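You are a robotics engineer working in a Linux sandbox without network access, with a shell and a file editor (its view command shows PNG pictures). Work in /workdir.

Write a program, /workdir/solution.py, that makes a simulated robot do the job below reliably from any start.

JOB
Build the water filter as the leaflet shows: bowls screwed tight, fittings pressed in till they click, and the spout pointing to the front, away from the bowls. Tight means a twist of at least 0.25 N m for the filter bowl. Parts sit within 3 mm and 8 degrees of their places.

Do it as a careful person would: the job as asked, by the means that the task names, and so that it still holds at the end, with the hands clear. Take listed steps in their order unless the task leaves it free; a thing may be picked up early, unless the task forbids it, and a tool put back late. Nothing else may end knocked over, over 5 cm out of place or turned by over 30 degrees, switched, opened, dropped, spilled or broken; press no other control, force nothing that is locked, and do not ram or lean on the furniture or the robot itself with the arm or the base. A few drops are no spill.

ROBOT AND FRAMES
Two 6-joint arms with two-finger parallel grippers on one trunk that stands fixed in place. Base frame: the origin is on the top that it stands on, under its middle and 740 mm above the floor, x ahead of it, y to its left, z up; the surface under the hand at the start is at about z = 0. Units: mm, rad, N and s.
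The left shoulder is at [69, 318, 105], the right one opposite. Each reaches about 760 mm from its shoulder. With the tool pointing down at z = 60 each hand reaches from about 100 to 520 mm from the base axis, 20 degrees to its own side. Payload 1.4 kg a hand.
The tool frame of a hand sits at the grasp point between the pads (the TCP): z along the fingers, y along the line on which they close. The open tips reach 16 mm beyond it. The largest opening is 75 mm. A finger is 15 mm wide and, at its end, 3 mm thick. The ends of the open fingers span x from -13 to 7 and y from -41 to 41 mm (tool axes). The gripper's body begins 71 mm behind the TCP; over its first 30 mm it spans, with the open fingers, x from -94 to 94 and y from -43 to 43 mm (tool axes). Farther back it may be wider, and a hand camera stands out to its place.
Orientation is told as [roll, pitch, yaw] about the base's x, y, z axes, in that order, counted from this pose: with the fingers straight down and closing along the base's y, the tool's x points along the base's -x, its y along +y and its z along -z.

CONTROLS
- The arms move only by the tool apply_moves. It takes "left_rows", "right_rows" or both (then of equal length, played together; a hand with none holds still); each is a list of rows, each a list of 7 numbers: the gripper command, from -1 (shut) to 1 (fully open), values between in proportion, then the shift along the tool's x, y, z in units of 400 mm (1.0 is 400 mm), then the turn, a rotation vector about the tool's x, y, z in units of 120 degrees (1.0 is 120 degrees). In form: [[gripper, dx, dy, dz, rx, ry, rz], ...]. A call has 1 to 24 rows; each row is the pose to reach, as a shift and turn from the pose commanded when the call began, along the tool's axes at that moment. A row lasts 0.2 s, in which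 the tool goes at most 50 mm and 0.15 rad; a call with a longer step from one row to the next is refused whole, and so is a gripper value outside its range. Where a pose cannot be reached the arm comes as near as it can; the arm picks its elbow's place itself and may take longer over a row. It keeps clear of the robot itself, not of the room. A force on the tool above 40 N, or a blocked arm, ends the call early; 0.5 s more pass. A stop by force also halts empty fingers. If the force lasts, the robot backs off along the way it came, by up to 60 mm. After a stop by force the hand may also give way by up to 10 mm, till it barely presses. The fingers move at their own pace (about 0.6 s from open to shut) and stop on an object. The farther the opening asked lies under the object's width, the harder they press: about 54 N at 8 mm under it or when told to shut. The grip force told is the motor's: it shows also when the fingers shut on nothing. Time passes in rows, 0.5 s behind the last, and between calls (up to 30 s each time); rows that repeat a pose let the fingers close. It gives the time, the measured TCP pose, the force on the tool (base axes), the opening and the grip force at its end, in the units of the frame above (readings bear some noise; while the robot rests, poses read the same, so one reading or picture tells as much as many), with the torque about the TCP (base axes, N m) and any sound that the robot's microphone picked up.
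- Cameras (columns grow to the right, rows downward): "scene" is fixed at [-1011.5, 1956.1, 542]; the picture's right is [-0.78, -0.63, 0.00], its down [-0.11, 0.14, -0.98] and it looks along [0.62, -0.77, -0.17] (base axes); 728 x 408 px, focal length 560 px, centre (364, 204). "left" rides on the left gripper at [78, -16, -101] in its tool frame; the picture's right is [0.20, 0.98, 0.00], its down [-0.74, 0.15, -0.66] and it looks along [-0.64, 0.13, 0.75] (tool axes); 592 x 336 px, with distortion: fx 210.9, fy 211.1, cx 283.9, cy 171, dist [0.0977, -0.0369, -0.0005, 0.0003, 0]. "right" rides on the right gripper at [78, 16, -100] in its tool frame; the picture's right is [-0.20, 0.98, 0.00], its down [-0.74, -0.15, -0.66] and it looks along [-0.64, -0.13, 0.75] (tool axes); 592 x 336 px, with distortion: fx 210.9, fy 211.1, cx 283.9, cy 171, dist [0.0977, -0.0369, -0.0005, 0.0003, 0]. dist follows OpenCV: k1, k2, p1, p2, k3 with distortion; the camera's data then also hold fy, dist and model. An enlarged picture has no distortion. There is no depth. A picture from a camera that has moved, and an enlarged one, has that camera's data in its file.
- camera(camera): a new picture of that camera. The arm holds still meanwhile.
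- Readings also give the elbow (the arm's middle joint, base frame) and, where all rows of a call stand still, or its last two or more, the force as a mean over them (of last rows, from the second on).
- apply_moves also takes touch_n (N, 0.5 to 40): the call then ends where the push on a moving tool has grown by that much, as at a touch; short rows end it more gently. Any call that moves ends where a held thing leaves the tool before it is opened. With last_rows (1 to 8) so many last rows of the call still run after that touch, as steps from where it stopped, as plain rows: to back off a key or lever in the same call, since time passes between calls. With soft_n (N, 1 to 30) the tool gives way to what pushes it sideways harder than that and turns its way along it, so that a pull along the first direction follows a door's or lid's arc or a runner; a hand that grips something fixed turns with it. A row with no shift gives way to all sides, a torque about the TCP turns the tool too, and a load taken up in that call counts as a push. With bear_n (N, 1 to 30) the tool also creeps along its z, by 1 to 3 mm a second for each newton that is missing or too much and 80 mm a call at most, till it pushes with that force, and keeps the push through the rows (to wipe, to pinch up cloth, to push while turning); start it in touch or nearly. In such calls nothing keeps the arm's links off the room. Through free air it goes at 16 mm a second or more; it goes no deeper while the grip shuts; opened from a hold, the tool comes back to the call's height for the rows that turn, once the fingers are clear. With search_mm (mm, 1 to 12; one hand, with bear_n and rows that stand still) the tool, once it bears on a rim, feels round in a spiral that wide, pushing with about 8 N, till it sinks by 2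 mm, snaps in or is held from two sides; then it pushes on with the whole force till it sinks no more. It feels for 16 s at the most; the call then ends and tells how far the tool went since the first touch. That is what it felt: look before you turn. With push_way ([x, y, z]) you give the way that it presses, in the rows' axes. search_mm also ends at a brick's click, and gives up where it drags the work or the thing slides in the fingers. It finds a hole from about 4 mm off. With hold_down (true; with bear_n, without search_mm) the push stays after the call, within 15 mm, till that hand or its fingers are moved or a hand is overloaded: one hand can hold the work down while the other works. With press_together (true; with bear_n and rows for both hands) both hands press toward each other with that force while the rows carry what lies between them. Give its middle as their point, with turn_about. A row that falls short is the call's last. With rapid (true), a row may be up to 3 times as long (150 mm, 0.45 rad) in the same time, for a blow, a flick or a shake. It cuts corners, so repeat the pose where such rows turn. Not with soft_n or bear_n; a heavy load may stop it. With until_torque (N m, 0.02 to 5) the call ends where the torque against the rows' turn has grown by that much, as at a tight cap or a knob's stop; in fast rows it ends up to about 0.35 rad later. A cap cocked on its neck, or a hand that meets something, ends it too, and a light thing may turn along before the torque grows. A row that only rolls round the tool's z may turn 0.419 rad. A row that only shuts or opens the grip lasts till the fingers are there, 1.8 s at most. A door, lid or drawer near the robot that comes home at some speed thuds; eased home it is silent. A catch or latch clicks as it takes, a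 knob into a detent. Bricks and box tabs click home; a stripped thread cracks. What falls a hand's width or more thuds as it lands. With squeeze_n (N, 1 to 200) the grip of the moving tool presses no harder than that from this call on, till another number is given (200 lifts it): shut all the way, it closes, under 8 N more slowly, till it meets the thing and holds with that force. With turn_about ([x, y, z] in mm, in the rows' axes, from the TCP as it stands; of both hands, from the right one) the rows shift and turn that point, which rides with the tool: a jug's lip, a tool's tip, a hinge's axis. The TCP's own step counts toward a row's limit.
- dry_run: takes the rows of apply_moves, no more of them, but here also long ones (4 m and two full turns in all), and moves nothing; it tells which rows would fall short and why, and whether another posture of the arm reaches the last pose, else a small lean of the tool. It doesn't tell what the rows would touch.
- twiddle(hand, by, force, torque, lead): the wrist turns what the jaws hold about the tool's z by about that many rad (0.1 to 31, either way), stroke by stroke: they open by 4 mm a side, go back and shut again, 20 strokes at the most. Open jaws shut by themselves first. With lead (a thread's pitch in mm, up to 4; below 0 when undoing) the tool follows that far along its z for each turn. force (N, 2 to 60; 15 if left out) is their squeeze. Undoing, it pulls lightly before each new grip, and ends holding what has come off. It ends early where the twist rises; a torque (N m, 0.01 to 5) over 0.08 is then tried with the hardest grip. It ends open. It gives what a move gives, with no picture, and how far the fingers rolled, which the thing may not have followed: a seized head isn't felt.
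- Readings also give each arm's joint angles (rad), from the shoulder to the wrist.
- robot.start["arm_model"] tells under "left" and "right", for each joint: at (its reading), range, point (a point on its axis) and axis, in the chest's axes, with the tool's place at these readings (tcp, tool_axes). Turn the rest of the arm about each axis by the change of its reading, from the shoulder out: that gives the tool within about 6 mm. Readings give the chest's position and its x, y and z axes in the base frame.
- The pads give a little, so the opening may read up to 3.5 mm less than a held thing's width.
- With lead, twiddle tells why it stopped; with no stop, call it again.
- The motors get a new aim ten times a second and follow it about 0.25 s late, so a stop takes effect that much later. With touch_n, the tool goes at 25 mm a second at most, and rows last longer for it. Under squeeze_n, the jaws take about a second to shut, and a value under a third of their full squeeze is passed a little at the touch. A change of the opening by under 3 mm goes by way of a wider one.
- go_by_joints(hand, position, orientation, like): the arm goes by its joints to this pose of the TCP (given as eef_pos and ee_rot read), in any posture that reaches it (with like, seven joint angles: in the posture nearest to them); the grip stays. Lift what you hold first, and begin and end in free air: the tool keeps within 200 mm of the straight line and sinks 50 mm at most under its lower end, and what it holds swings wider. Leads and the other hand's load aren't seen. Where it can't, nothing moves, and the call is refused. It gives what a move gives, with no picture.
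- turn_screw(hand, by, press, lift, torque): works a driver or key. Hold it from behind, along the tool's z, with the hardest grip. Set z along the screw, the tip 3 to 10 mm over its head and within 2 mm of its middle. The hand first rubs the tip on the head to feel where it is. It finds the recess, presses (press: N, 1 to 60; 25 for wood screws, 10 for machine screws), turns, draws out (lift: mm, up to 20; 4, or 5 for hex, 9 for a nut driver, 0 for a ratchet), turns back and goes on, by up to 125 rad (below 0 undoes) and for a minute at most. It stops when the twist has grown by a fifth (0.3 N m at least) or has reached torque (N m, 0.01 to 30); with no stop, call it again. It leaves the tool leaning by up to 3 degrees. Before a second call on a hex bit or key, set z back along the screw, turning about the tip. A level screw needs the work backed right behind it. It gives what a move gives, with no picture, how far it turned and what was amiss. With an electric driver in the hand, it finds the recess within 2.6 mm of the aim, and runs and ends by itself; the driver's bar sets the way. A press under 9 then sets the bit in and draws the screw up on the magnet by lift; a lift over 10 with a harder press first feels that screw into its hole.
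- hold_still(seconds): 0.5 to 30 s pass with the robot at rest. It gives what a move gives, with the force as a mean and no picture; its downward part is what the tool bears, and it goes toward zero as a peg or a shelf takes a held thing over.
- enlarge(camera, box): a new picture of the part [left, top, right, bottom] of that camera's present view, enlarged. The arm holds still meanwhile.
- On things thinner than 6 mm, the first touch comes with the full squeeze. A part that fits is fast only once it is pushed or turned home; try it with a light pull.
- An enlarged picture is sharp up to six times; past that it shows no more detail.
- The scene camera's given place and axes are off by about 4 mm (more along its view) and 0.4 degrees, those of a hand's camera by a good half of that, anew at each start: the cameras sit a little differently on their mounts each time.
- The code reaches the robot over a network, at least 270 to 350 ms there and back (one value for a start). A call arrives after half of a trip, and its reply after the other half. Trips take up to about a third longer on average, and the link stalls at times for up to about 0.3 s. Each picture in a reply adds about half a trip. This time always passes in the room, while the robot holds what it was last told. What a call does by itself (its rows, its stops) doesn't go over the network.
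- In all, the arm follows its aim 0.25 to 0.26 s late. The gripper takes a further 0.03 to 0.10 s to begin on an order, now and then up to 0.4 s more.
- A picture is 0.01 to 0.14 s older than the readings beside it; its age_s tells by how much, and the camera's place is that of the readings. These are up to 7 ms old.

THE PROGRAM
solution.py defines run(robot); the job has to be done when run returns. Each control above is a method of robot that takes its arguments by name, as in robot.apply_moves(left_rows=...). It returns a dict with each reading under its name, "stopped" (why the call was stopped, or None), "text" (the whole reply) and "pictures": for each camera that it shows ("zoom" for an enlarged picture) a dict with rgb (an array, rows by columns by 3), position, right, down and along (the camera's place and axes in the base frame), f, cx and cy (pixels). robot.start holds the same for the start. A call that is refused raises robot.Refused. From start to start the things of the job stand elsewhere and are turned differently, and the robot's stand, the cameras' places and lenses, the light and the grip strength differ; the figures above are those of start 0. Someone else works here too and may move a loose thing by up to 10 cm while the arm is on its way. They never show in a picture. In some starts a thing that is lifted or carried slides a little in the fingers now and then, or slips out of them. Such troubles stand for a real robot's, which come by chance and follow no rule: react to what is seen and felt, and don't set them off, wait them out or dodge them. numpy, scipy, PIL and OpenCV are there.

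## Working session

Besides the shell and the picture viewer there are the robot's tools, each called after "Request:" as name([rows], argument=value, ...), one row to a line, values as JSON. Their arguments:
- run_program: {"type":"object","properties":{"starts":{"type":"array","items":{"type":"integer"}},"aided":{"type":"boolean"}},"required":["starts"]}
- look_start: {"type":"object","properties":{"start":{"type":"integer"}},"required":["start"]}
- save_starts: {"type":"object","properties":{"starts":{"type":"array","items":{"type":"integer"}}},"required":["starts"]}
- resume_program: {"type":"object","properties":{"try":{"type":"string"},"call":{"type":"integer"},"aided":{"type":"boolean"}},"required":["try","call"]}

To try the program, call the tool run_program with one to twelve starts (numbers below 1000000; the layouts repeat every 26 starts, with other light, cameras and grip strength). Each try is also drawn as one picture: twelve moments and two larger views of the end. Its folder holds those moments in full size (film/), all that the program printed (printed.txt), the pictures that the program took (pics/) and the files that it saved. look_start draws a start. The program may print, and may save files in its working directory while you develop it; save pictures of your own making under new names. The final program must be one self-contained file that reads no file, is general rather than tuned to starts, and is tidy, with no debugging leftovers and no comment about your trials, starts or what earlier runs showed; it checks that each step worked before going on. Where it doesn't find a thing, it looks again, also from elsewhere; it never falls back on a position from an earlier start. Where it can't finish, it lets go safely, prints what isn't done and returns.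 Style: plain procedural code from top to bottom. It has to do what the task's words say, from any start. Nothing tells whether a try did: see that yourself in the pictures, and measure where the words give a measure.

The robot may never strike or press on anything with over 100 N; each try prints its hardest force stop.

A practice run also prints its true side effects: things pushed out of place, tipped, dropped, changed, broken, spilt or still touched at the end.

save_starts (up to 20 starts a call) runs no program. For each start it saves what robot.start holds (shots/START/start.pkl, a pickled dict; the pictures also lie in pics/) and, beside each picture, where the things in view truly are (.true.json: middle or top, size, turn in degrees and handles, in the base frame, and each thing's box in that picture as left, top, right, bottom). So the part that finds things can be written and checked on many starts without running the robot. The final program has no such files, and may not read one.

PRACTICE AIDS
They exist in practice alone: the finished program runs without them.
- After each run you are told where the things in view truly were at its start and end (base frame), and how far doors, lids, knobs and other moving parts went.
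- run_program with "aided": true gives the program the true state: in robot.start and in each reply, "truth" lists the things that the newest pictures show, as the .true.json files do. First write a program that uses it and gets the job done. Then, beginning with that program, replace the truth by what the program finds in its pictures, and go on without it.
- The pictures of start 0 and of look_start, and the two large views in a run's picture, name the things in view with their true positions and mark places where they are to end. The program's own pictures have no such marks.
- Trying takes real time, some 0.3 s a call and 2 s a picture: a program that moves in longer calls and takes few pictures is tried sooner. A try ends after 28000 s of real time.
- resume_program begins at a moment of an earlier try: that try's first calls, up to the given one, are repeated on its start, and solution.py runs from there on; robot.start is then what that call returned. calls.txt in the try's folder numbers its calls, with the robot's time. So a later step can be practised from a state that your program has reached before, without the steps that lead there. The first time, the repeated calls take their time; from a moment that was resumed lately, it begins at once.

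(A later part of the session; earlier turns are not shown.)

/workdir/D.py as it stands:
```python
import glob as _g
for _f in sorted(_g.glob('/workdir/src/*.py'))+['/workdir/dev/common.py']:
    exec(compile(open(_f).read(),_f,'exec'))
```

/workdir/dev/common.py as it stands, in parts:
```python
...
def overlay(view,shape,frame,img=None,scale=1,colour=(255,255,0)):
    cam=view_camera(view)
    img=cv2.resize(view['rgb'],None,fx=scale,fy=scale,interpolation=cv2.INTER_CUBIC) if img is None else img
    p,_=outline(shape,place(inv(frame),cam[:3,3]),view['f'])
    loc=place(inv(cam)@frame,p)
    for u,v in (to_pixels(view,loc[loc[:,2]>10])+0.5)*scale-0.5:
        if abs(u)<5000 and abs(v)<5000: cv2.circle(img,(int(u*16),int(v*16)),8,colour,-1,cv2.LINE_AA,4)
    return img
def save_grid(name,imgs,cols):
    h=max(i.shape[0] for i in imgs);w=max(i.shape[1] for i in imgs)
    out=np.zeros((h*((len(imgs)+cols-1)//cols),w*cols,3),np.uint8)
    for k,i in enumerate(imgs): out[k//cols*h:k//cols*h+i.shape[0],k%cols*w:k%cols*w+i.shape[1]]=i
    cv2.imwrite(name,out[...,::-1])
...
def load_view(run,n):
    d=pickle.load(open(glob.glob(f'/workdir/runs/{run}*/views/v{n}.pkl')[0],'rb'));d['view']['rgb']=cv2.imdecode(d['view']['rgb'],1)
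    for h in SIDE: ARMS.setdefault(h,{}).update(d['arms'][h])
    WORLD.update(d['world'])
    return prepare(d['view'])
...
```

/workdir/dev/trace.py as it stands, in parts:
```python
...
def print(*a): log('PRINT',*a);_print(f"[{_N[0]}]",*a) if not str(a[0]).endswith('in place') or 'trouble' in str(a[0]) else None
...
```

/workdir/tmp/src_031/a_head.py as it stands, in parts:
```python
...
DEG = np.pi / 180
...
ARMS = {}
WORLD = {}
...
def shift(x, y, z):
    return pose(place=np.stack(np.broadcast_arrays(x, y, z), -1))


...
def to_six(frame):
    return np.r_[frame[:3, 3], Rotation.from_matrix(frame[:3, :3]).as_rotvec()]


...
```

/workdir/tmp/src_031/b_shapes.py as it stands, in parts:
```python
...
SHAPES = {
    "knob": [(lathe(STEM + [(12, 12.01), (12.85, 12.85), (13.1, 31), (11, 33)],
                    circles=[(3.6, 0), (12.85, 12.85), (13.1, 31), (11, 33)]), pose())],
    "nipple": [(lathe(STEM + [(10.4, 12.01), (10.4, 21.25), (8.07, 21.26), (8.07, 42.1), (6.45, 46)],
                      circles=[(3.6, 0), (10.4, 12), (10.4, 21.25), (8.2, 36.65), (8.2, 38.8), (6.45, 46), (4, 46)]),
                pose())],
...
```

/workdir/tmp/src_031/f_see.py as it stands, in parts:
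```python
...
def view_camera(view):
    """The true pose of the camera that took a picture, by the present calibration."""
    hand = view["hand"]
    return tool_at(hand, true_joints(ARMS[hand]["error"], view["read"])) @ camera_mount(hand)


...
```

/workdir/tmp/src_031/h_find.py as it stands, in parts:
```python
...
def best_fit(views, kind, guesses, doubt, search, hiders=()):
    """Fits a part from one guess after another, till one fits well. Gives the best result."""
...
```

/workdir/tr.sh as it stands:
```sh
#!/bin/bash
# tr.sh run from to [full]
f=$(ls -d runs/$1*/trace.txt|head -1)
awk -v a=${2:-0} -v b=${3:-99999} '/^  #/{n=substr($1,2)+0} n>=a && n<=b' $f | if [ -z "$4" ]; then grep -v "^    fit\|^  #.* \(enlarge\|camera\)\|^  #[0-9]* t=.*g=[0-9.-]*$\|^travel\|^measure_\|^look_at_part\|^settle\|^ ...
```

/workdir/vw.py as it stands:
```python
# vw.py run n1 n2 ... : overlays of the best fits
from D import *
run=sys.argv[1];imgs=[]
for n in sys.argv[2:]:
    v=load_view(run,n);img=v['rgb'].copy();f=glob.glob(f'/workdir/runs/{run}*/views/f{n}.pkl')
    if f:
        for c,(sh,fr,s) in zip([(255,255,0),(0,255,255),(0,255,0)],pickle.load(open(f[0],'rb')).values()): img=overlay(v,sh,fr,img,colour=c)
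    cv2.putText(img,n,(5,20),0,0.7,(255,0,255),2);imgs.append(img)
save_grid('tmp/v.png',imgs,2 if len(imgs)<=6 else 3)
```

View /workdir/tmp/v.png

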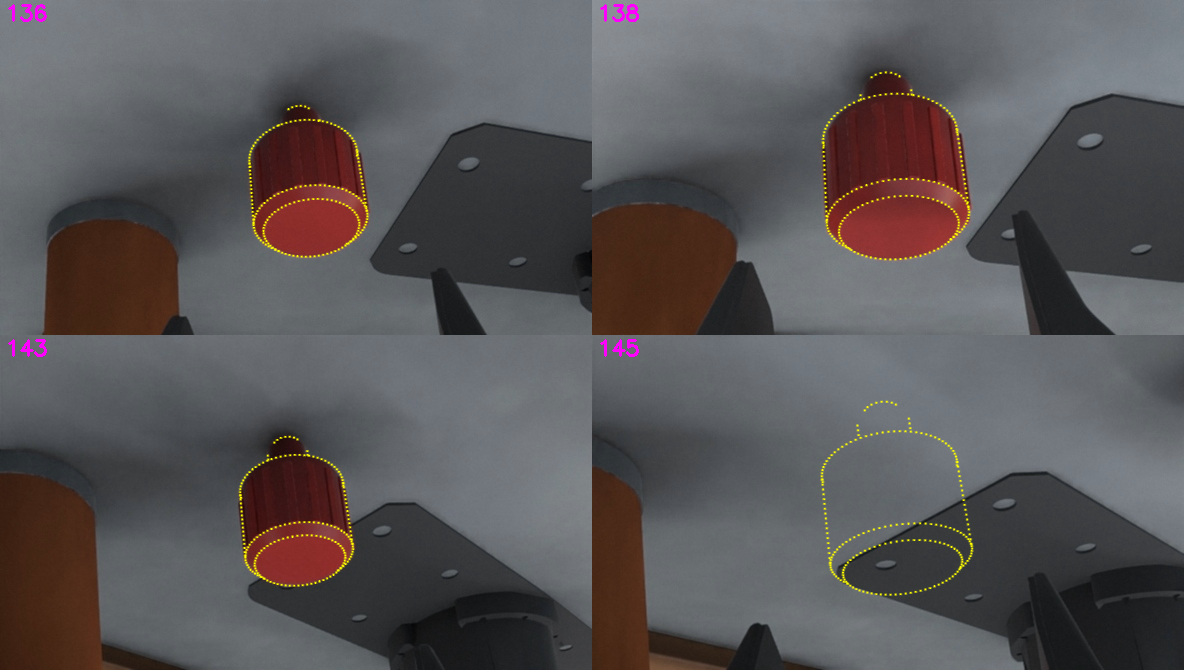

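```bash
cd /workdir && ls runs/031_start29 | head -20; sed -n '139p;163p' runs/031_start29/calls.txt | cut -c1-900; ./tr.sh 031_start29 705 835; ./tr.sh 031_start30 528 552;  ./tr.sh 031_start38 515 575
```

```text
calls.txt
film
film.png
pics
printed.txt
solution.py
state_107.pkl
state_130.pkl
state_140.pkl
state_145.pkl
state_164.pkl
state_171.pkl
state_178.pkl
state_197.pkl
state_207.pkl
state_229.pkl
state_244.pkl
state_271.pkl
state_295.pkl
state_317.pkl
139 324.0 s apply_moves
163 384.1 s apply_moves
BEST bowl 0.69 435 [0.2,-0.2,-0.1,-0.1,0.1,-0]
PRINT bowl 3: in place
CHECKPOINT 706 spout chrome
PLAN spout chrome spout 0.19 right lean 70 z 62 from [ 247.3 -141.8   15.5] station [292,-34.9,35.7,0,0,-25.8]
take right spout
BEST spout 0.58 236 [-0.7,0.6,-3.1,2.2,2.4,0]
BEST spout 0.53 260 [-0.3,0.5,-0.3,-0.1,-0,1]
LAG [-1,1,2,-3,1,1]
LAG [-1,2,2,-3,0,0]
LAG [-1,2,2,-4,0,0]
LAG [-1,2,2,-4,0,0]
LAG [-1,2,3,-4,-1,0]
PRINT trouble: the fingers don't get round the spout
recover
CHECKPOINT 719 spout chrome
PLAN spout chrome spout 0.16 left lean 70 z 62 from [ 250.8 -141.6   16.7] station [292,-34.9,35.7,0,0,-10.8]
take left spout
BEST spout 0.50 246 [2.2,-0.1,0,-0,-0.1,-1]
BEST spout 0.47 289 [-0.4,0,0.3,0.3,0.2,0.5]
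  #731 l n=7 p=[190.1,-153.2,25.2] F=[-3,1.8,8.8] w=28.7 left hand out of reach,approached as far as the arm can: row 6 (row 6: the arm would meet the robot's body; short by 3.0 mm an
PRINT trouble: the left arm ended short of its goal: left hand out of reach,approached as far as the arm can: row 6 (row 6: the arm would meet the robot's body; short by 3.0 mm and 0.0 rad)
recover
LAG [-2,-4,-2,2,1,1]
CHECKPOINT 732 spout chrome
PLAN spout chrome spout 0.03 right lean 70 z 62 from [ 250.7 -141.7   14.9] station [292,-34.9,35.7,0,0,-25.8]
take right spout
BEST spout 0.57 228 [-1.7,-4.3,2.5,0,-0,-1.1]
BEST spout 0.54 261 [-0.4,-0.1,-0.1,-0.1,-0.1,1.7]
LAG [-1,1,2,-3,0,1]
LAG [-1,2,2,-4,0,0]
LAG [-1,2,3,-4,0,0]
LAG [-1,2,3,-4,0,0]
LAG [-1,2,3,-4,0,1]
lift right
lay_down right
bring_over right 25
PRINT trouble: the spout can't be placed as it is held
recover
CHECKPOINT 753 spout chrome
put_aside right
lay_down right
bring_over right 25
CHECKPOINT 762 spout chrome
PLAN spout chrome spout 0.31 right lean 63 z 63 from [ 410. -150.   15.] station [292,-34.9,35.7,0,0,4.2]
take right spout
BEST spout 0.51 238 [-0.8,0.3,-1.5,0.2,1.3,0.7]
BEST spout 0.57 258 [0.1,0.9,0.6,-0,-0.6,0.3]
LAG [-1,2,1,-3,1,1]
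  #771 r n=4 p=[349.7,-146.7,23] F=[2,1,0.6] w=18.0 stops so far: 1,the hardest at 40 N stopped in row 1 (right hand): the force on the tool passed its limit at 40 N (the readings
  #772 r n=4 p=[349.6,-146.5,23.2] F=[-0.1,1.3,0.8] w=10.4 stops so far: 1,the hardest at 40 N
lift right
  #773 r n=6 p=[349,-149.1,45.1] F=[-0.3,1.3,-3.1] w=10.4 stops so far: 1,the hardest at 40 N
lay_down right
bring_over right 25
  #775 go_by r n=0 p=[350,-148.2,46.6] F=[-1.4,0.9,-2.8] w=10.4 stops so far: 1,the hardest at 40 N
  #776 r n=3 p=[355.1,-146.9,91.6] F=[-0.2,0.4,-4] w=10.4 stops so far: 1,the hardest at 40 N
  #777 r n=24 p=[301.9,-59.9,135.1] F=[1.4,-3.4,-0.4] w=10.4 stops so far: 1,the hardest at 40 N
  #778 r n=5 p=[278.7,-23.8,152.1] F=[1.1,-3.5,-0.5] w=10.4 stops so far: 1,the hardest at 40 N
  #779 r n=5 p=[277.7,-25.1,129.1] F=[-0.4,0.1,1.7] w=10.4 stops so far: 1,the hardest at 40 N
line_up right 12
  #780 r n=3 p=[277,-27.2,121.7] F=[0.5,0,1.5] w=10.4 stops so far: 1,the hardest at 40 N
AT [1.2,0.2,17.5,0.7,-0,0.1] seat off [-1.4,0,0.6]
  #783 r n=7 p=[276.2,-27.1,120.8] F=[0.5,0,1.5] w=10.4 stops so far: 1,the hardest at 40 N
  #784 r n=8 p=[276.4,-25.5,105.8] F=[1.6,-3.7,1] w=10.4 stops so far: 1,the hardest at 40 N
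ENTER True [  0.6  -0.5 -10.2]
  #785 r n=4 p=[276.7,-26.4,107.4] F=[-1.6,4.6,-0.8] w=10.4 stops so far: 1,the hardest at 40 N
  #786 r n=1 p=[276.6,-26.3,107.1] F=[-0.3,-0.7,-0.4] w=10.4 stops so far: 1,the hardest at 40 N
  #787 r n=4 p=[276.6,-26.2,107.2] F=[0.9,-1.4,-0.8] w=28.4 stops so far: 1,the hardest at 40 N
  #788 r n=8 p=[219.3,-20.8,139] F=[3.2,-4,-0.4] w=28.4 stops so far: 1,the hardest at 40 N
CHECKPOINT 788 spout chrome
PLAN spout chrome spout 0.99 right lean 35 z 96 from [292.  -34.9  35.7] station None
take right spout
  #789 go_by r n=0 p=[219.5,-20.7,138.3] F=[3.6,-4,-0.9] w=28.4 stops so far: 1,the hardest at 40 N
  #790 r n=20 p=[287.2,18.9,234.4] F=[-0.8,0.6,-2.7] w=28.4 stops so far: 1,the hardest at 40 N
  #791 r n=7 p=[298.8,-70.9,187.2] F=[2.6,2.6,3.1] w=28.4 stops so far: 1,the hardest at 40 N
BEST spout 0.45 195 [0.9,0.1,0.1,1.2,0.5,-5.8]
  #793 r n=5 p=[291.9,-50,161.7] F=[3.5,1.4,1.5] w=28.4 stops so far: 1,the hardest at 40 N
BEST spout 0.67 263 [0.7,-0.6,1.7,1.4,-0.7,4.8]
  #795 r n=6 p=[293.7,-36.4,137.5] F=[0.8,-1.3,1.8] w=28.4 stops so far: 1,the hardest at 40 N
  #796 r n=7 p=[291.8,-32.3,137.9] F=[-0.4,-1.3,2.8] w=28.4 stops so far: 1,the hardest at 40 N
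  #797 r n=7 p=[292.6,-34.7,137] F=[0.3,-1.5,2] w=28.4 stops so far: 1,the hardest at 40 N
  #798 r n=4 p=[291.9,-34.1,136.5] F=[0,-1.9,1.9] w=10.7 stops so far: 1,the hardest at 40 N
lift right
  #799 r n=6 p=[291,-36.4,163.2] F=[-3.5,-2.6,-3.8] w=10.7 stops so far: 1,the hardest at 40 N
bring_over right 20
  #801 r n=2 p=[292.5,-35,184.6] F=[-4,-2.8,-3] w=10.7 stops so far: 1,the hardest at 40 N
  #802 r n=19 p=[283.6,-27.1,165.6] F=[1.1,-0.1,1.6] w=10.7 stops so far: 1,the hardest at 40 N
line_up right 12
  #803 r n=3 p=[284.2,-27.8,160.1] F=[2.2,2.6,2.5] w=10.7 stops so far: 1,the hardest at 40 N
AT [-1.2,0.5,20.3,0.1,-0.1,0.3] seat off [1,-0,1]
  #806 r n=7 p=[282,-29.2,155.8] F=[2,2.6,1.9] w=10.7 stops so far: 1,the hardest at 40 N
  #807 r n=7 p=[282.8,-29,156.1] F=[3,3.8,2.5] w=10.7 stops so far: 1,the hardest at 40 N
  #808 r n=8 p=[283.6,-28,148.7] F=[-2.5,-3.3,3.4] w=10.7 stops so far: 1,the hardest at 40 N
  #809 r n=3 p=[284.2,-28.1,148.5] F=[-3.1,-4.4,5.4] w=10.7 stops so far: 1,the hardest at 40 N
  #810 r n=3 p=[284.5,-27.9,148.2] F=[-3.8,-3.2,8.6] w=10.7 stops so far: 1,the hardest at 40 N
LAG [0,3,1,-1,-1,0]
ENTER False [-0.8 -0.4 -3.5]
  #811 r n=5 p=[285.3,-28.5,155.4] F=[-0.8,-3.5,-3.7] w=10.7 stops so far: 1,the hardest at 40 N
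  #812 r n=3 p=[285.4,-31,160.2] F=[-0.8,0.7,-3.3] w=10.7 stops so far: 1,the hardest at 40 N
AT [0.3,-0.8,20.2,-0,0.1,-0.4] seat off [1,0.1,1.2]
  #815 r n=7 p=[285.4,-29.7,158.2] F=[2.3,3.8,2.5] w=10.7 stops so far: 1,the hardest at 40 N
  #816 r n=7 p=[283.7,-29.7,157.4] F=[2,3.3,2.2] w=10.7 stops so far: 1,the hardest at 40 N
  #817 r n=8 p=[283.9,-28.5,148.8] F=[-2.1,-4.1,2.4] w=10.7 stops so far: 1,the hardest at 40 N
  #818 r n=3 p=[286.4,-29.7,148.1] F=[-2.3,-3.5,-1] w=10.7 stops so far: 1,the hardest at 40 N
  #819 r n=3 p=[288.5,-26.8,138.4] F=[-0.9,-1.4,0.3] w=10.7 stops so far: 1,the hardest at 40 N
ENTER True [  0.1   1.3 -13.3]
  #820 r n=5 p=[288.1,-30.1,140.2] F=[1.2,4.6,1.9] w=10.7 stops so far: 1,the hardest at 40 N
  #821 r n=4 p=[287.4,-29.6,136.9] F=[2,4.6,4.3] w=10.7 heard: snap stops so far: 1,the hardest at 40 N
  #822 r n=1 p=[288.3,-29.9,137.4] F=[-0.4,0.5,0.3] w=10.7 stops so far: 1,the hardest at 40 N
  #823 r n=4 p=[288.2,-29.7,137.4] F=[-1.1,-0.5,-0.1] w=28.7 stops so far: 1,the hardest at 40 N
  #824 r n=8 p=[248.6,-32.4,191.7] F=[1.6,-0.2,-2.9] w=28.7 stops so far: 1,the hardest at 40 N
check_seated right spout
BEST spout 0.64 337 [-0.1,1.8,-2.3,-0.4,0.3,-0.7]
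look_around 50 2
  #827 go_by r n=0 p=[248.2,-32.2,192.8] F=[1.8,-1.1,-2.8] w=28.7 stops so far: 1,the hardest at 40 N
  #828 r n=2 p=[250.9,-31.7,213] F=[-2,-3.1,-3.6] w=28.7 stops so far: 1,the hardest at 40 N
  #829 r n=17 p=[317,-34.7,258.6] F=[2.5,2.8,2.1] w=28.7 stops so far: 1,the hardest at 40 N
  #831 r n=24 p=[396.7,-53.9,232.3] F=[-2.8,-4.1,-3] w=28.7 stops so far: 1,the hardest at 40 N
  #832 r n=8 p=[416.8,-39.2,241.5] F=[-3.1,-4.3,-3.8] w=28.7 stops so far: 1,the hardest at 40 N
BEST spout 0.51 263 [0.8,-0.4,-1.1,-0.4,-0.3,-0.5]
PRINT spout: in place
  #834 r n=24 p=[322.9,-543.8,360.7] F=[1.5,0.3,-2] w=28.7 stops so far: 1,the hardest at 40 N
  #835 r n=7 p=[274.1,-572.7,378.9] F=[0.8,0.8,-1.2] w=28.7 stops so far: 1,the hardest at 40 N
PRINT the water filter is built
END 2041.6
check_seated left bowl
BEST bowl 0.69 456 [0.1,0.1,0.1,0.3,-0.1,-0]
PRINT bowl 2: in place
CHECKPOINT 531 bowl blue
PLAN bowl blue bowl 0.54 left lean 43 z 75 from [ 258.3 -190.3   -0.1] station None
take left bowl
BEST bowl 0.31 352 [-3.2,-15.3,2.7,-1,2.3,0.3]
BEST bowl 0.30 382 [2.5,-10.9,-1,-1.2,-1.5,-0.2]
PRINT trouble: the bowl isn't where it was seen
recover
CHECKPOINT 535 bowl blue
look_around 110 4
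LOOSE spou/chr(182,-130,55|0)0.19 bowl/blu(258,-190,53|0)0.20 BASE [384.9,57.9,0,0,0,90.1]
PLAN bowl blue bowl 0.54 left lean 58 z 75 from [ 258.  -190.9    0.1] station None
take left bowl
BEST bowl 0.65 382 [0.2,0.2,0.3,0.2,-0.1,0]
lift right
bring_over right 106
line_up right 98.49999999999999
AT [-2.3,-0.6,107.8,0.5,-0.3,160.8] seat off [1.4,-4.1,1.9]
ENTER True [ 0.2 -0.6 -5.7]
line_up right 13.5
PRINT trouble: the base isn't where it was seen
recover
CHECKPOINT 530 bowl blue
find_base
look_around 150 3
bring_over right 106
  #541 r n=23 p=[497.2,-29.5,387] F=[-4.6,-1,-4.9] w=53.0 right hand out of reach,approached as far as the arm can: row 21 (row 21: the arm would meet the other arm; short by 28.
PRINT trouble: the right arm ended short of its goal: right hand out of reach,approached as far as the arm can: row 21 (row 21: the arm would meet the other arm; short by 28.0 mm and 0.087 rad)
recover
CHECKPOINT 542 bowl blue
put_aside right
lay_down right
bring_over right 25
PRINT trouble: no clear way for the right arm
recover
CHECKPOINT 543 bowl blue
put_aside right
lay_down right
bring_over right 25
PRINT trouble: no clear way for the right arm
recover
CHECKPOINT 545 bowl blue
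put_aside right
lay_down right
bring_over right 25
CHECKPOINT 555 bowl blue
PLAN bowl blue bowl 0.62 right lean 58 z 75 from [315. -75.   0.] station None
take right bowl
BEST bowl 0.72 340 [-0.1,-2.3,-0.9,-0.1,0.3,0]
BEST bowl 0.67 367 [-0.2,0.2,-0.8,-0.2,0.2,0]
lift right
bring_over right 106
line_up right 98.49999999999999
AT [-1.9,-1.5,112.4,0.5,0.3,50.3] seat off [0.2,-0.5,-1.1]
ENTER True [-0.5  0.2 -8.8]
line_up right 13.5
```

```bash
cd /workdir && ./tr.sh 031_start29 706 719 full | grep -v "^    fit"; ./tr.sh 031_start38 516 530 full; ls runs/031_start38/views | grep "v52"; ls runs/031_start30/views | grep "v53"; ls runs/031_start29/views | grep "v7[01]"
```

```text
BEST bowl 0.69 435 [0.2,-0.2,-0.1,-0.1,0.1,-0]
PRINT bowl 3: in place
CHECKPOINT 706 spout chrome
PLAN spout chrome spout 0.19 right lean 70 z 62 from [ 247.3 -141.8   15.5] station [292,-34.9,35.7,0,0,-25.8]
take right spout
travel right 29
  #707 go_by r n=0 p=[306.4,-5.4,169] F=[2.1,0.6,-0.6] w=71.0
  #708 r n=11 p=[156.4,-154.8,82.2] F=[2.2,1.4,2.7] w=29.3
look_at_part right spout 5
BEST spout 0.58 236 [-0.7,0.6,-3.1,2.2,2.4,0]
  #710 r n=6 p=[173.5,-154.3,49.6] F=[-2.5,0.8,2.3] w=29.3
look_at_part right spout 2
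BEST spout 0.53 260 [-0.3,0.5,-0.3,-0.1,-0,1]
  #712 r n=6 p=[187.5,-157.2,24.5] F=[-4,1.5,7.1] w=29.3
settle right 1.8
  #713 r n=7 p=[189.8,-152.7,24.4] F=[-4.5,1.5,9.1] w=29.3
  #714 r n=7 p=[187.6,-154.8,24.4] F=[-5.8,0.4,11.8] w=29.3
LAG [-1,1,2,-3,1,1]
  #715 r n=7 p=[187.2,-156.4,24.1] F=[-6.3,0.6,16.2] w=29.3
LAG [-1,2,2,-3,0,0]
  #716 r n=7 p=[185.7,-156.6,23.6] F=[-8.1,-0.6,18] w=29.3
LAG [-1,2,2,-4,0,0]
  #717 r n=7 p=[185.2,-158.7,22.9] F=[-8.3,-0.2,19.8] w=29.3
LAG [-1,2,2,-4,0,0]
  #718 r n=7 p=[185.8,-159.5,23.3] F=[-8.6,-0.1,19.4] w=29.3
LAG [-1,2,3,-4,-1,0]
PRINT trouble: the fingers don't get round the spout
recover
withdraw right
  #719 r n=8 p=[157,-160.5,71.5] F=[1.8,0,-2.9] w=29.3
CHECKPOINT 719 spout chrome
PLAN spout chrome spout 0.16 left lean 70 z 62 from [ 250.8 -141.6   16.7] station [292,-34.9,35.7,0,0,-10.8]
travel right
  #516 r n=6 p=[495.2,-118.7,78] F=[-0.7,1.6,1] w=71.4
settle right 1.8
  #517 r n=4 p=[495.3,-118.7,77.8] F=[-2.3,-0.5,4.5] w=53.0
lift right
  #518 r n=6 p=[494.3,-119.1,104.7] F=[0.1,-0.4,-3.3] w=53.0
    fit 1v 2b s=0.62 n=330 d=[0.5,-0.2,0.7,0.1,0,-0.1]
    fit 1v 2b s=0.63 n=333 d=[-0,-0,0,-0,-0,0]
bring_over right 106
travel right
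  #520 r n=11 p=[487.3,34.9,252.8] F=[0.6,0,-3] w=53.0
  #521 r n=8 p=[399.6,82.2,227.9] F=[4.3,5,1.5] w=53.0
line_up right 98.49999999999999
    fit 1v 2b s=0.64 n=348 d=[0,-0.3,0,0.1,0.1,-0.1]
    fit 1v 2b s=0.64 n=348 d=[-0,-0,-0,-0,0,0]
    fit 2v 20b s=0.61 n=237 d=[0.9,-3.1,1.6,-0.5,-0.3,-0.3]
    fit 2v 20b s=0.62 n=240 d=[0.5,-0.9,0.3,-0.2,-0.1,-0.1]
AT [-2.3,-0.6,107.8,0.5,-0.3,160.8] seat off [1.4,-4.1,1.9]
settle right
  #524 r n=7 p=[398.9,77.9,221.3] F=[3.9,5.1,2.4] w=53.0
  #525 r n=7 p=[398.5,79.1,223.8] F=[3.5,5.2,2] w=53.0
  #526 r n=8 p=[400.3,80.5,212.9] F=[-1.7,-1.1,-0.1] w=53.0
ENTER True [ 0.2 -0.6 -5.7]
line_up right 13.5
  #527 r n=13 p=[404.6,77.2,143.7] F=[-0.5,1.3,1.6] w=53.0
    fit 1v 2b s=0.51 n=353 d=[-0.2,-0.4,0.1,0,0.2,-0]
    fit 1v 2b s=0.51 n=350 d=[0,-0,-0,-0,-0,0]
    fit 1v 2b s=0.18 n=366 d=[2.3,-0.7,4.2,0.3,-0.6,-0.5]
    fit 1v 2b s=0.20 n=369 d=[-0.6,0.7,2.2,-0.2,4.3,0.2]
    fit 1v 2b s=0.18 n=282 d=[-0.5,-0.2,-2.8,-0.2,4.4,0.3]
    fit 1v 2b s=0.17 n=283 d=[0.3,-0.3,-0.3,-0.1,0.1,0.1]
    fit 1v 2b s=0.20 n=361 d=[-0.8,0.1,0.6,0.2,3.1,-0.4]
    fit 1v 2b s=0.21 n=357 d=[0,-0.1,-0,-0.1,0.4,0.2]
    fit 1v 2b s=0.24 n=349 d=[-1.2,-0.1,2.4,-0.3,5.4,0.3]
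    fit 1v 2b s=0.26 n=350 d=[-0.6,0.2,0.7,0.1,1.7,-0.2]
    fit 1v 2b s=0.23 n=363 d=[4,0.5,5.4,0.3,-6.9,-0.8]
    fit 1v 2b s=0.51 n=351 d=[2,-0.9,-0.1,-0.3,-2.7,0.6]
    fit 1v 2b s=0.16 n=305 d=[-1.1,0,-1,-0.1,-2.2,0.1]
    fit 1v 2b s=0.16 n=307 d=[-0.1,-0.1,-0,-0.1,0.1,0.1]
    fit 1v 2b s=0.12 n=353 d=[1.7,0.8,-0.2,0.1,-3.8,-0.2]
    fit 1v 2b s=0.15 n=353 d=[0.5,0.2,-0.9,-0.1,-1.3,0.1]
    fit 1v 2b s=0.19 n=286 d=[-2.6,0.3,-1.3,0.1,2.7,-0.2]
    fit 1v 2b s=0.21 n=293 d=[-0.5,0.2,0.6,0.1,0.8,-0.2]
    fit 1v 2b s=0.18 n=318 d=[2.4,-0.4,-0.8,0,-3.2,-0]
    fit 1v 2b s=0.17 n=315 d=[0.1,-0,0.1,0,-0.5,-0]
    fit 1v 2b s=0.17 n=232 d=[-2.2,-0.3,1.5,0.2,1.5,-0.2]
    fit 1v 2b s=0.21 n=240 d=[-1.2,-0.2,1.4,0,0.8,-0]
    fit 1v 2b s=0.23 n=340 d=[0.7,0.9,0,-0.2,2.2,0.7]
    fit 1v 2b s=0.23 n=340 d=[-0.1,0.4,0.3,0,0.3,-0]
    fit 1v 2b s=0.13 n=307 d=[-1,0.7,-0.8,-0.2,-0,0.1]
    fit 1v 2b s=0.15 n=335 d=[-0.2,0.4,0,0.2,-0,-0.2]
    fit 2v 20b s=0.35 n=872 d=[4.7,-6.2,1.5,-0.1,-0.5,-0.7]
    fit 2v 20b s=0.37 n=867 d=[0.2,-0.3,0,-0,-0,-0.1]
    fit 2v 20b s=0.24 n=881 d=[0.2,0.2,1.1,-0.5,-0.3,0.9]
    fit 2v 20b s=0.26 n=882 d=[-0.3,-1,-0.1,-0.4,-0,-0.5]
    fit 2v 20b s=0.26 n=917 d=[0.4,1.1,-1.9,1.9,1.2,-0.5]
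    fit 2v 20b s=0.26 n=972 d=[0.4,-1.5,-0.1,0.1,0,-0.8]
    fit 2v 20b s=0.24 n=1001 d=[-0.1,2,-1.8,0.7,1.1,0.9]
    fit 2v 20b s=0.24 n=1023 d=[-0.2,0.6,-0,0.2,0.1,0.1]
    fit 2v 20b s=0.21 n=854 d=[-2.3,1.3,-1.6,0,0.8,0.9]
    fit 2v 20b s=0.26 n=799 d=[-1.5,1.5,-1.4,0.4,0.7,0.2]
    fit 2v 20b s=0.21 n=1106 d=[-1.3,0.2,-2.1,0.6,1,-0.2]
    fit 2v 20b s=0.21 n=1103 d=[-0.2,-0.1,-0.4,0.1,0.2,-0.1]
    fit 2v 20b s=0.22 n=859 d=[-3.4,4.6,-1.5,1,1.1,-0.3]
    fit 2v 20b s=0.23 n=895 d=[-1.3,1.3,-0.3,0.4,0.2,0.1]
    fit 2v 20b s=0.27 n=885 d=[-0.1,2.8,-0.6,0.4,0.5,0.1]
    fit 2v 20b s=0.27 n=936 d=[1.7,-1.3,-0.1,0.1,0.3,-0.1]
    fit 2v 20b s=0.31 n=991 d=[1.3,-3,-1.4,1.1,0.9,-0.8]
    fit 2v 20b s=0.33 n=1013 d=[-0.2,0.3,-0.3,0.4,0.3,0]
PRINT trouble: the base isn't where it was seen
recover
withdraw right
  #530 r n=10 p=[404.3,79,229.9] F=[-2.2,-5.3,-3.7] w=53.0
CHECKPOINT 530 bowl blue
find_base
look_around 150 3
travel right
v52.pkl
v522.pkl
v523.pkl
v528.pkl
v529.pkl
v530.pkl
v531.pkl
v535.pkl
v70.pkl
v705.pkl
v706.pkl
v709.pkl
v711.pkl
```

```bash
cd /workdir && python3 vw.py 031_start38 528 529; cp tmp/v.png tmp/v1.png; python3 vw.py 031_start30 535; cp tmp/v.png tmp/v2.png;  python3 vw.py 031_start29 709 711; python3 -c "
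import cv2,numpy as np
a=[cv2.imread(f'tmp/{n}.png') for n in ('v1','v2','v')]
w=max(x.shape[1] for x in a)
cv2.imwrite('tmp/v.png',np.vstack([np.pad(x,((0,0),(0,w-x.shape[1]),(0,0))) for x in a]))"; ./tr.sh 031_start30 531 535 full
```

```text
    fit 2v 18b s=0.51 n=1544 d=[-0.5,1.8,3.6,0.5,0.6,-0]
    fit 2v 18b s=0.50 n=1540 d=[0,0,0,0,-0,0]
    fit 2v 18b s=0.27 n=1562 d=[-6.6,-1.2,1,0.8,0.9,-0.5]
    fit 2v 18b s=0.51 n=1542 d=[-3,2.9,2.5,-0.2,-0.3,0.4]
    fit 2v 18b s=0.25 n=1514 d=[6,4.5,4,0.2,0.2,0.3]
    fit 2v 18b s=0.51 n=1551 d=[2.5,-2.7,-0.5,0.3,0.4,-0.3]
    fit 2v 18b s=0.28 n=1446 d=[-1.1,-8,-2.8,-0.4,0.7,0.2]
    fit 2v 18b s=0.27 n=1433 d=[0,-0,0,0,0.2,-0.1]
    fit 2v 18b s=0.51 n=1544 d=[-0.5,10.8,3.6,0.5,0.6,-0]
    fit 2v 18b s=0.51 n=1539 d=[0,0,0,0,-0,0]
    fit 2v 18b s=0.16 n=1712 d=[-2.6,-2.6,1.3,-0.9,0.9,-2]
    fit 2v 18b s=0.17 n=1679 d=[-0.5,-1.7,0.3,-0.5,0.5,-1.1]
    fit 2v 18b s=0.23 n=1440 d=[6.8,6.7,2.4,0.7,0.3,-0.2]
    fit 2v 18b s=0.50 n=1541 d=[1.7,4.1,1.2,-0.2,0.3,0.1]
    fit 2v 18b s=0.21 n=1550 d=[-2.8,2.6,-0.3,1.1,1.7,-2.2]
    fit 2v 18b s=0.22 n=1557 d=[-0,0.1,0,0.3,0.1,-0.1]
    fit 2v 18b s=0.17 n=1579 d=[1.2,-1.1,0.5,-0.4,-0.2,1.4]
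    fit 2v 18b s=0.17 n=1568 d=[-0.1,-0.2,0.1,-0.2,0.2,-0.1]
    fit 2v 2b s=0.68 n=456 d=[0.1,0,0.1,0.1,0.3,-0]
    fit 2v 2b s=0.69 n=456 d=[0,0,-0,-0,0,0]
BEST bowl 0.69 456 [0.1,0.1,0.1,0.3,-0.1,-0]
PRINT bowl 2: in place
CHECKPOINT 531 bowl blue
PLAN bowl blue bowl 0.54 left lean 43 z 75 from [ 258.3 -190.3   -0.1] station None
take left bowl
travel left 71
  #532 go_by l n=0 p=[314.7,39.5,177.2] F=[0.6,1.3,-2.9] w=70.6
  #533 l n=5 p=[257.1,-12.2,254.9] F=[-1.6,4.2,-3.2] w=70.6
  #534 l n=21 p=[265.3,-162.5,133.1] F=[-1.4,2.8,0.8] w=70.6
look_at_part left bowl 5
    fit 1v 2b s=0.19 n=358 d=[0.8,-4.2,0.5,-0.3,-0.1,0.1]
    fit 1v 2b s=0.19 n=362 d=[0.3,1.1,0.8,-0.8,0,0]
    fit 1v 2b s=0.16 n=355 d=[-5.4,-1.7,0.6,-0.4,1.4,-0.1]
    fit 1v 2b s=0.20 n=360 d=[-0,0.6,0.6,0.5,0.1,-0.3]
    fit 1v 2b s=0.12 n=357 d=[0.2,-7.1,-0.8,-0.7,-1.7,0.2]
    fit 1v 2b s=0.11 n=352 d=[0.1,-1.6,-0.3,-0.3,-0.4,-0.1]
    fit 1v 2b s=0.19 n=352 d=[0.7,-11.9,-1.1,0,0.3,-0]
    fit 1v 2b s=0.17 n=351 d=[-0.4,-0.6,-0.4,0.4,0.2,-0.1]
    fit 1v 2b s=0.28 n=351 d=[-1.1,-5,2,-0.5,1.9,-0]
    fit 1v 2b s=0.31 n=352 d=[0.1,0.6,0.7,-0.5,0.5,0.3]
    fit 1v 2b s=0.13 n=333 d=[0.6,0.6,-1.1,-0.5,0.2,0]
    fit 1v 2b s=0.15 n=330 d=[0.8,0.9,0.5,-0.1,-0.3,0.1]
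    fit 1v 2b s=0.26 n=344 d=[6.7,-5.1,1.3,-1.6,-0.8,0.2]
    fit 1v 2b s=0.24 n=348 d=[0.7,0.7,0.5,-0.2,-0.2,0.1]
    fit 1v 2b s=0.22 n=344 d=[-9.7,-7.5,0.9,-0.8,1.4,-0]
    fit 1v 2b s=0.22 n=345 d=[-0.1,-0,0.1,0.2,-0.1,-0.1]
    fit 1v 2b s=0.10 n=307 d=[-1.4,2.3,-1,-0.3,-1,0.1]
    fit 1v 2b s=0.11 n=293 d=[0.2,1.1,-0,0.2,0,0.1]
BEST bowl 0.31 352 [-3.2,-15.3,2.7,-1,2.3,0.3]
    fit 1v 2b s=0.31 n=385 d=[-0.9,-9.4,1.3,0.9,-1.4,0.1]
    fit 1v 2b s=0.30 n=382 d=[-0.1,-0.4,-0.3,0.3,-0.1,0.1]
    fit 1v 2b s=0.18 n=381 d=[-8.4,-12.9,0.3,1.6,1.9,-0.5]
    fit 1v 2b s=0.26 n=376 d=[-1.9,-2.8,-1.1,1.2,0.6,-0.6]
    fit 1v 2b s=0.13 n=380 d=[-1.9,-10.3,-0.4,2,-0.7,-0.2]
    fit 1v 2b s=0.14 n=374 d=[0.2,-1.4,-0,1.3,-0.8,-0.3]
    fit 1v 2b s=0.21 n=355 d=[1.7,1.8,-1.1,0.5,0.2,0.3]
    fit 1v 2b s=0.21 n=359 d=[0,-0.6,-0.2,-0.1,-0.1,0.1]
    fit 1v 2b s=0.28 n=378 d=[-1.2,-4.5,-0.1,1.9,0.6,-0.2]
    fit 1v 2b s=0.29 n=373 d=[-0.2,-1.7,-1.2,1.1,0.1,0.1]
    fit 1v 2b s=0.16 n=352 d=[2.9,6.6,-0.3,1.1,0.3,-0]
    fit 1v 2b s=0.21 n=347 d=[2.1,4,1.4,0.1,-0.6,-0.4]
    fit 1v 2b s=0.25 n=376 d=[7.3,-3.7,0.2,1,-1.4,-0]
    fit 1v 2b s=0.25 n=376 d=[-0.8,-2.1,-1.3,1.2,-0.8,0.3]
    fit 1v 2b s=0.18 n=377 d=[-8.9,-3.8,0.8,2,1.8,-0.2]
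    fit 1v 2b s=0.27 n=378 d=[-0.9,-0.2,0.3,1.1,0.4,-0.5]
    fit 1v 2b s=0.15 n=308 d=[2.7,12.3,0.7,0.2,0.3,0.1]
    fit 1v 2b s=0.18 n=299 d=[1.1,5,1.3,-0.4,-0.3,0.2]
BEST bowl 0.30 382 [2.5,-10.9,-1,-1.2,-1.5,-0.2]
PRINT trouble: the bowl isn't where it was seen
recover
CHECKPOINT 535 bowl blue
look_around 110 4
travel left
```

View /workdir/tmp/v.png

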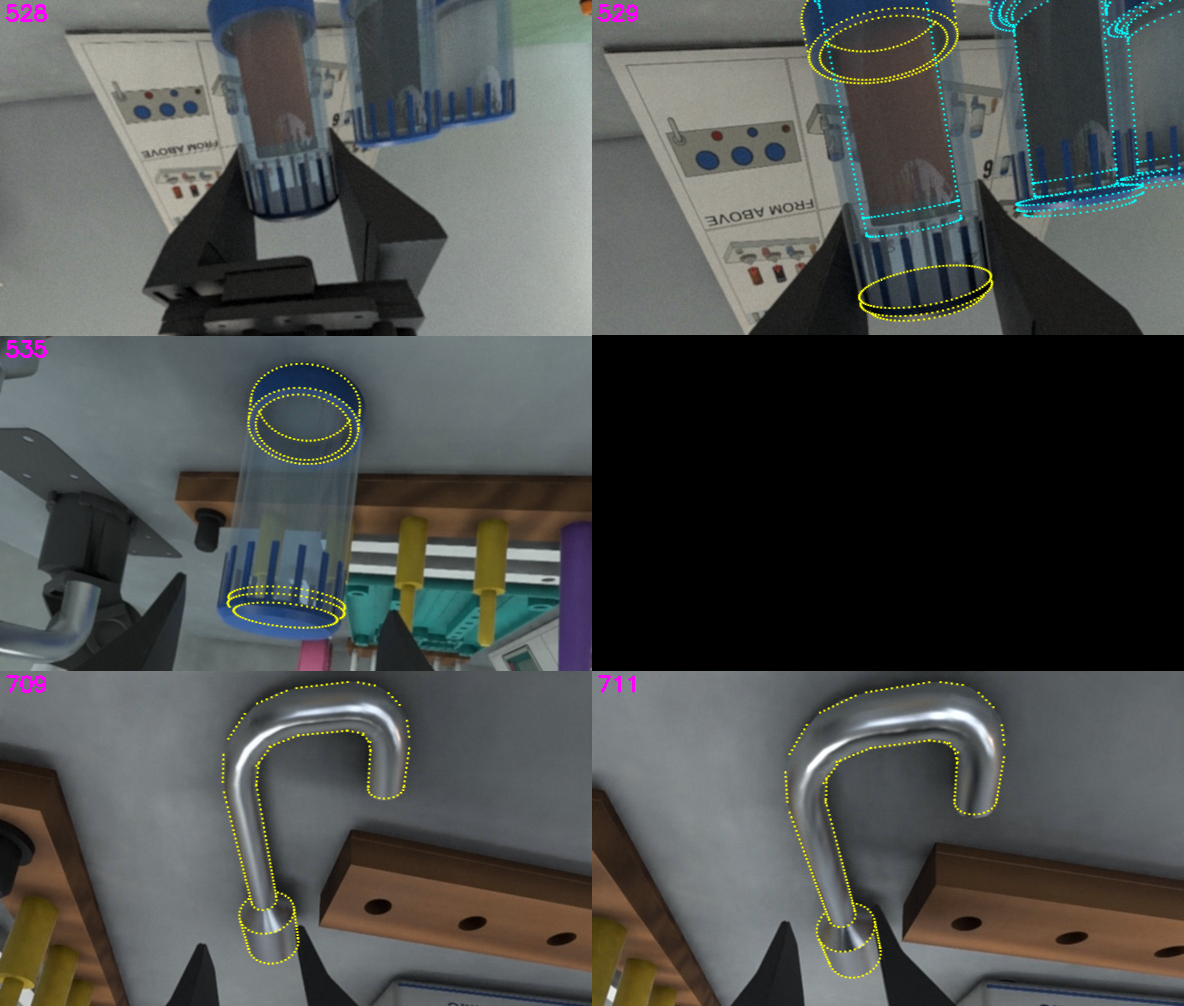

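```bash
cd /workdir && sed -n 70,100p dev/common.py; cat > t.py <<'E'
from D import *
v=load_view('031_start30',535)
p=[q for q in WORLD['loose'] if q['kind']=='bowl'][0]
print(p['pose'][:3,3],v['read']/DEG,ARMS['left']['read']/DEG,v.get('age_s'),view_camera(v)[:3,3])
img=overlay(v,SHAPES['bowl'],p['pose'])
best=None
for dx in range(-30,31,10):
  for dy in range(-30,31,10):
    for dz in (-10,0,10):
        r=best_fit([v],'bowl',[shift(dx,dy,dz)@p['pose']],(15,15,15,.05,.05,.1),5)
        if best is None or r['score']>best['score']: best=r
print(best['score'],best['pose'][:3,3],to_six(best['pose'])[3:]/DEG)
save_grid('tmp/v.png',[img,overlay(v,SHAPES['bowl'],best['pose'])],2)
E
python3 t.py
```

```text
            H+=B.T@(B*w[:,None])-AB.T@inv(AA)@AB;g+=B.T@(w*off)-AB.T@inv(AA)@(A.T@(w*off))
        for name,x in zip(free,np.linalg.solve(H,g)): par[name]+=1.3*x
        print('%.3f'%np.mean(sc),{k:round(float(par[k]),2) for k in free})
    print('  sd',np.sqrt(np.diag(inv(H))).round(2).tolist())
    return par
def six(f): return (to_six(f)/[1,1,1,DEG,DEG,DEG]).round(1).tolist()
def load_view(run,n):
    d=pickle.load(open(glob.glob(f'/workdir/runs/{run}*/views/v{n}.pkl')[0],'rb'));d['view']['rgb']=cv2.imdecode(d['view']['rgb'],1)
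    for h in SIDE: ARMS.setdefault(h,{}).update(d['arms'][h])
    WORLD.update(d['world'])
    return prepare(d['view'])
def pinned(run,nz,nw,seat,kind,held=True):
    w=load_view(run,nw) if nw else None;v=load_view(run,nz)
    f=WORLD['base']@seat;hid=part_rods(kind,f)
    for s in (4,2,1.2,1): r=fit([v]+([w] if w else []),moved(inv(seat),BASE),f,(8,8,8,.03,.03,.03),s,hid);f=r['pose']
    return v,f
[ 258.3 -190.3   -0.1] [-59.1  29.   73.2  43.6 -30.9 -40.8] [-59.2  28.7  73.6  43.2 -30.9 -40.6] 0.11 [302.  -24.1 145.6]
0.6712006343715398 [ 258.7 -197.5   10. ] [-1.6  0.1 -0.2]
```

View /workdir/tmp/v.png

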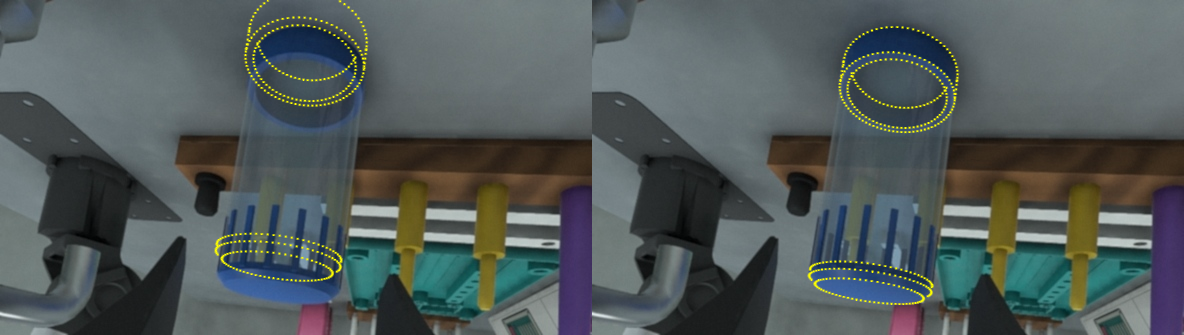

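```bash
cd /workdir && ./tr.sh 031_start30 548 575; for r in runs/031_*; do echo $r; grep -A60 "^take" $r/trace.txt | awk '/^take/{k=$2" "$3;f=1} /^BEST/&&f{print k,$3,$5,$6,$7;f=0}' | tr -d '[],' | awk '{d=sqrt($4*$4+$5*$5+$6*$6); if(d>5||$3<0.5) printf "  %s %s %s (%s %s %s)",$1,$2,$3,$4,$5,$6}'; echo; done
```

```text
LOOSE spou/chr(182,-130,55|0)0.19 bowl/blu(258,-190,53|0)0.20 BASE [384.9,57.9,0,0,0,90.1]
PLAN bowl blue bowl 0.54 left lean 58 z 75 from [ 258.  -190.9    0.1] station None
take left bowl
BEST bowl 0.44 357 [-0,-10.5,6.9,-2.5,-0.1,0.6]
BEST bowl 0.28 377 [-0.5,-2.9,-5.7,1.6,-0.2,-0.1]
BEST bowl 0.42 385 [0.8,1.6,1.2,0.2,-0.7,0.5]
BEST bowl 0.31 377 [1.7,-7.2,-2.1,-0.3,0,0.3]
lift left
bring_over left 106
line_up left 98.49999999999999
AT [-3,0.2,104.1,-0.3,0,-39.7] seat off [3.3,0.4,2.4]
ENTER True [-0.2 -0.7 -9.2]
line_up left 13.5
AT [-1,-1.4,21.2,-0,-0.3,-40] seat off [-0.6,2,0.3]
runs/031_start10
  left cartridge 0.76 (-1.4 3.1 3.7)
runs/031_start15

runs/031_start18

runs/031_start21

runs/031_start24

runs/031_start29
  right spout 0.57 (-1.7 -4.3 2.5)  right spout 0.45 (0.9 0.1 0.1)
runs/031_start30
  left nipple 0.87 (-8.7 -4.1 2.7)  left ring 0.66 (-2.0 5.9 -3.6)  left cartridge 0.72 (-5.9 0.2 0.6)  left cartridge 0.70 (-7.9 -2.3 0.7)  left cartridge 0.74 (-7.3 -0.3 -0.4)  left bowl 0.70 (0.4 -4.9 8.9)  left bowl 0.31 (-3.2 -15.3 2.7)  left bowl 0.44 (-0.0 -10.5 6.9)  left spout 0.63 (-0.9 -9.0 7.2)
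runs/031_start38

runs/031_start51
  right spout 0.53 (-0.2 6.8 0.3)
runs/031_start8
```

```bash
cd /workdir && for r in runs/031_*; do echo $r; grep "ENTER False" $r/trace.txt | wc -l;  grep "^AT" $r/trace.txt | sed 's/.*seat off//' | tr -d '[],' | awk '{d=sqrt($1*$1+$2*$2+$3*$3); if(d>m)m=d; s+=d} END{print "seat off max",m,"mean",s/NR}'; grep -B3 "PRINT.*in place" $r/trace.txt | grep BEST | awk '{printf "%s%s ",substr($2,1,2),$3}'; echo; grep -c look_around $r/trace.txt; grep "TURN" $r/trace.txt | awk '$6>=0.6{printf "%s ",$6}'; echo; done
```

```text
runs/031_start10
0
seat off max 2.71662 mean 1.27431
ni0.77 kn0.76 kn0.75 ri0.83 ri0.85 ri0.83 ca0.73 ca0.84 ca0.84 bo0.75 bo0.73 bo0.80 sp0.63 
0
0.85 0.76 0.77 
runs/031_start15
0
seat off max 2.55539 mean 1.30742
ni0.71 kn0.71 kn0.77 ri0.79 ri0.77 ri0.80 ca0.69 ca0.70 ca0.80 bo0.68 bo0.71 bo0.72 sp0.67 
0
0.81 0.73 0.75 
runs/031_start18
3
seat off max 4.43734 mean 1.59331
ni0.67 kn0.74 kn0.63 ri0.73 ri0.69 ri0.76 ca0.62 ca0.64 ca0.68 bo0.68 bo0.80 bo0.77 sp0.71 
0
0.65 0.77 0.75 0.93 
runs/031_start21
0
seat off max 3.04959 mean 1.66204
ni0.77 kn0.73 kn0.74 ri0.72 ri0.78 ri0.77 ca0.81 ca0.76 ca0.77 bo0.76 bo0.81 bo0.81 sp0.53 
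1
0.79 0.76 0.79 
runs/031_start24
0
seat off max 2.54558 mean 1.56702
ni0.84 kn0.79 kn0.80 ri0.80 ri0.85 ri0.87 ca0.83 ca0.88 ca0.86 bo0.78 bo0.75 bo0.79 sp0.70 
0
0.60 0.77 0.73 0.70 
runs/031_start29
1
seat off max 5.67627 mean 2.01498
ni0.64 kn0.66 kn0.77 ri0.67 ri0.71 ri0.72 ca0.46 ca0.64 ca0.81 bo0.71 bo0.70 bo0.69 sp0.51 
3
0.61 0.84 0.80 0.72 
runs/031_start30
0
seat off max 8.48646 mean 4.42231
ni0.68 kn0.64 kn0.64 ri0.41 ri0.59 ri0.56 ca0.67 ca0.68 ca0.74 bo0.75 bo0.69 bo0.57 sp0.60 
2
0.73 0.81 0.63 0.74 
runs/031_start38
0
seat off max 4.73075 mean 1.56513
ni0.70 kn0.63 kn0.53 ri0.82 ri0.85 ri0.89 ca0.78 ca0.88 ca0.86 bo0.78 bo0.80 bo0.72 sp0.68 
1
0.67 0.73 0.60 0.71 
runs/031_start51
5
seat off max 4.77912 mean 1.82528
ni0.87 kn0.97 kn0.66 ri0.87 ri0.86 ri0.89 ca0.81 ca0.89 ca0.86 bo0.81 bo0.81 bo0.80 sp0.61 
1
0.66 0.65 0.90 0.77 
runs/031_start8
0
seat off max 3.04138 mean 1.55541
ni0.87 kn0.60 kn0.76 ri0.78 ri0.79 ri0.81 ca0.73 ca0.87 ca0.86 bo0.78 bo0.74 bo0.72 sp0.61 
1
0.90 0.82 0.69 
```

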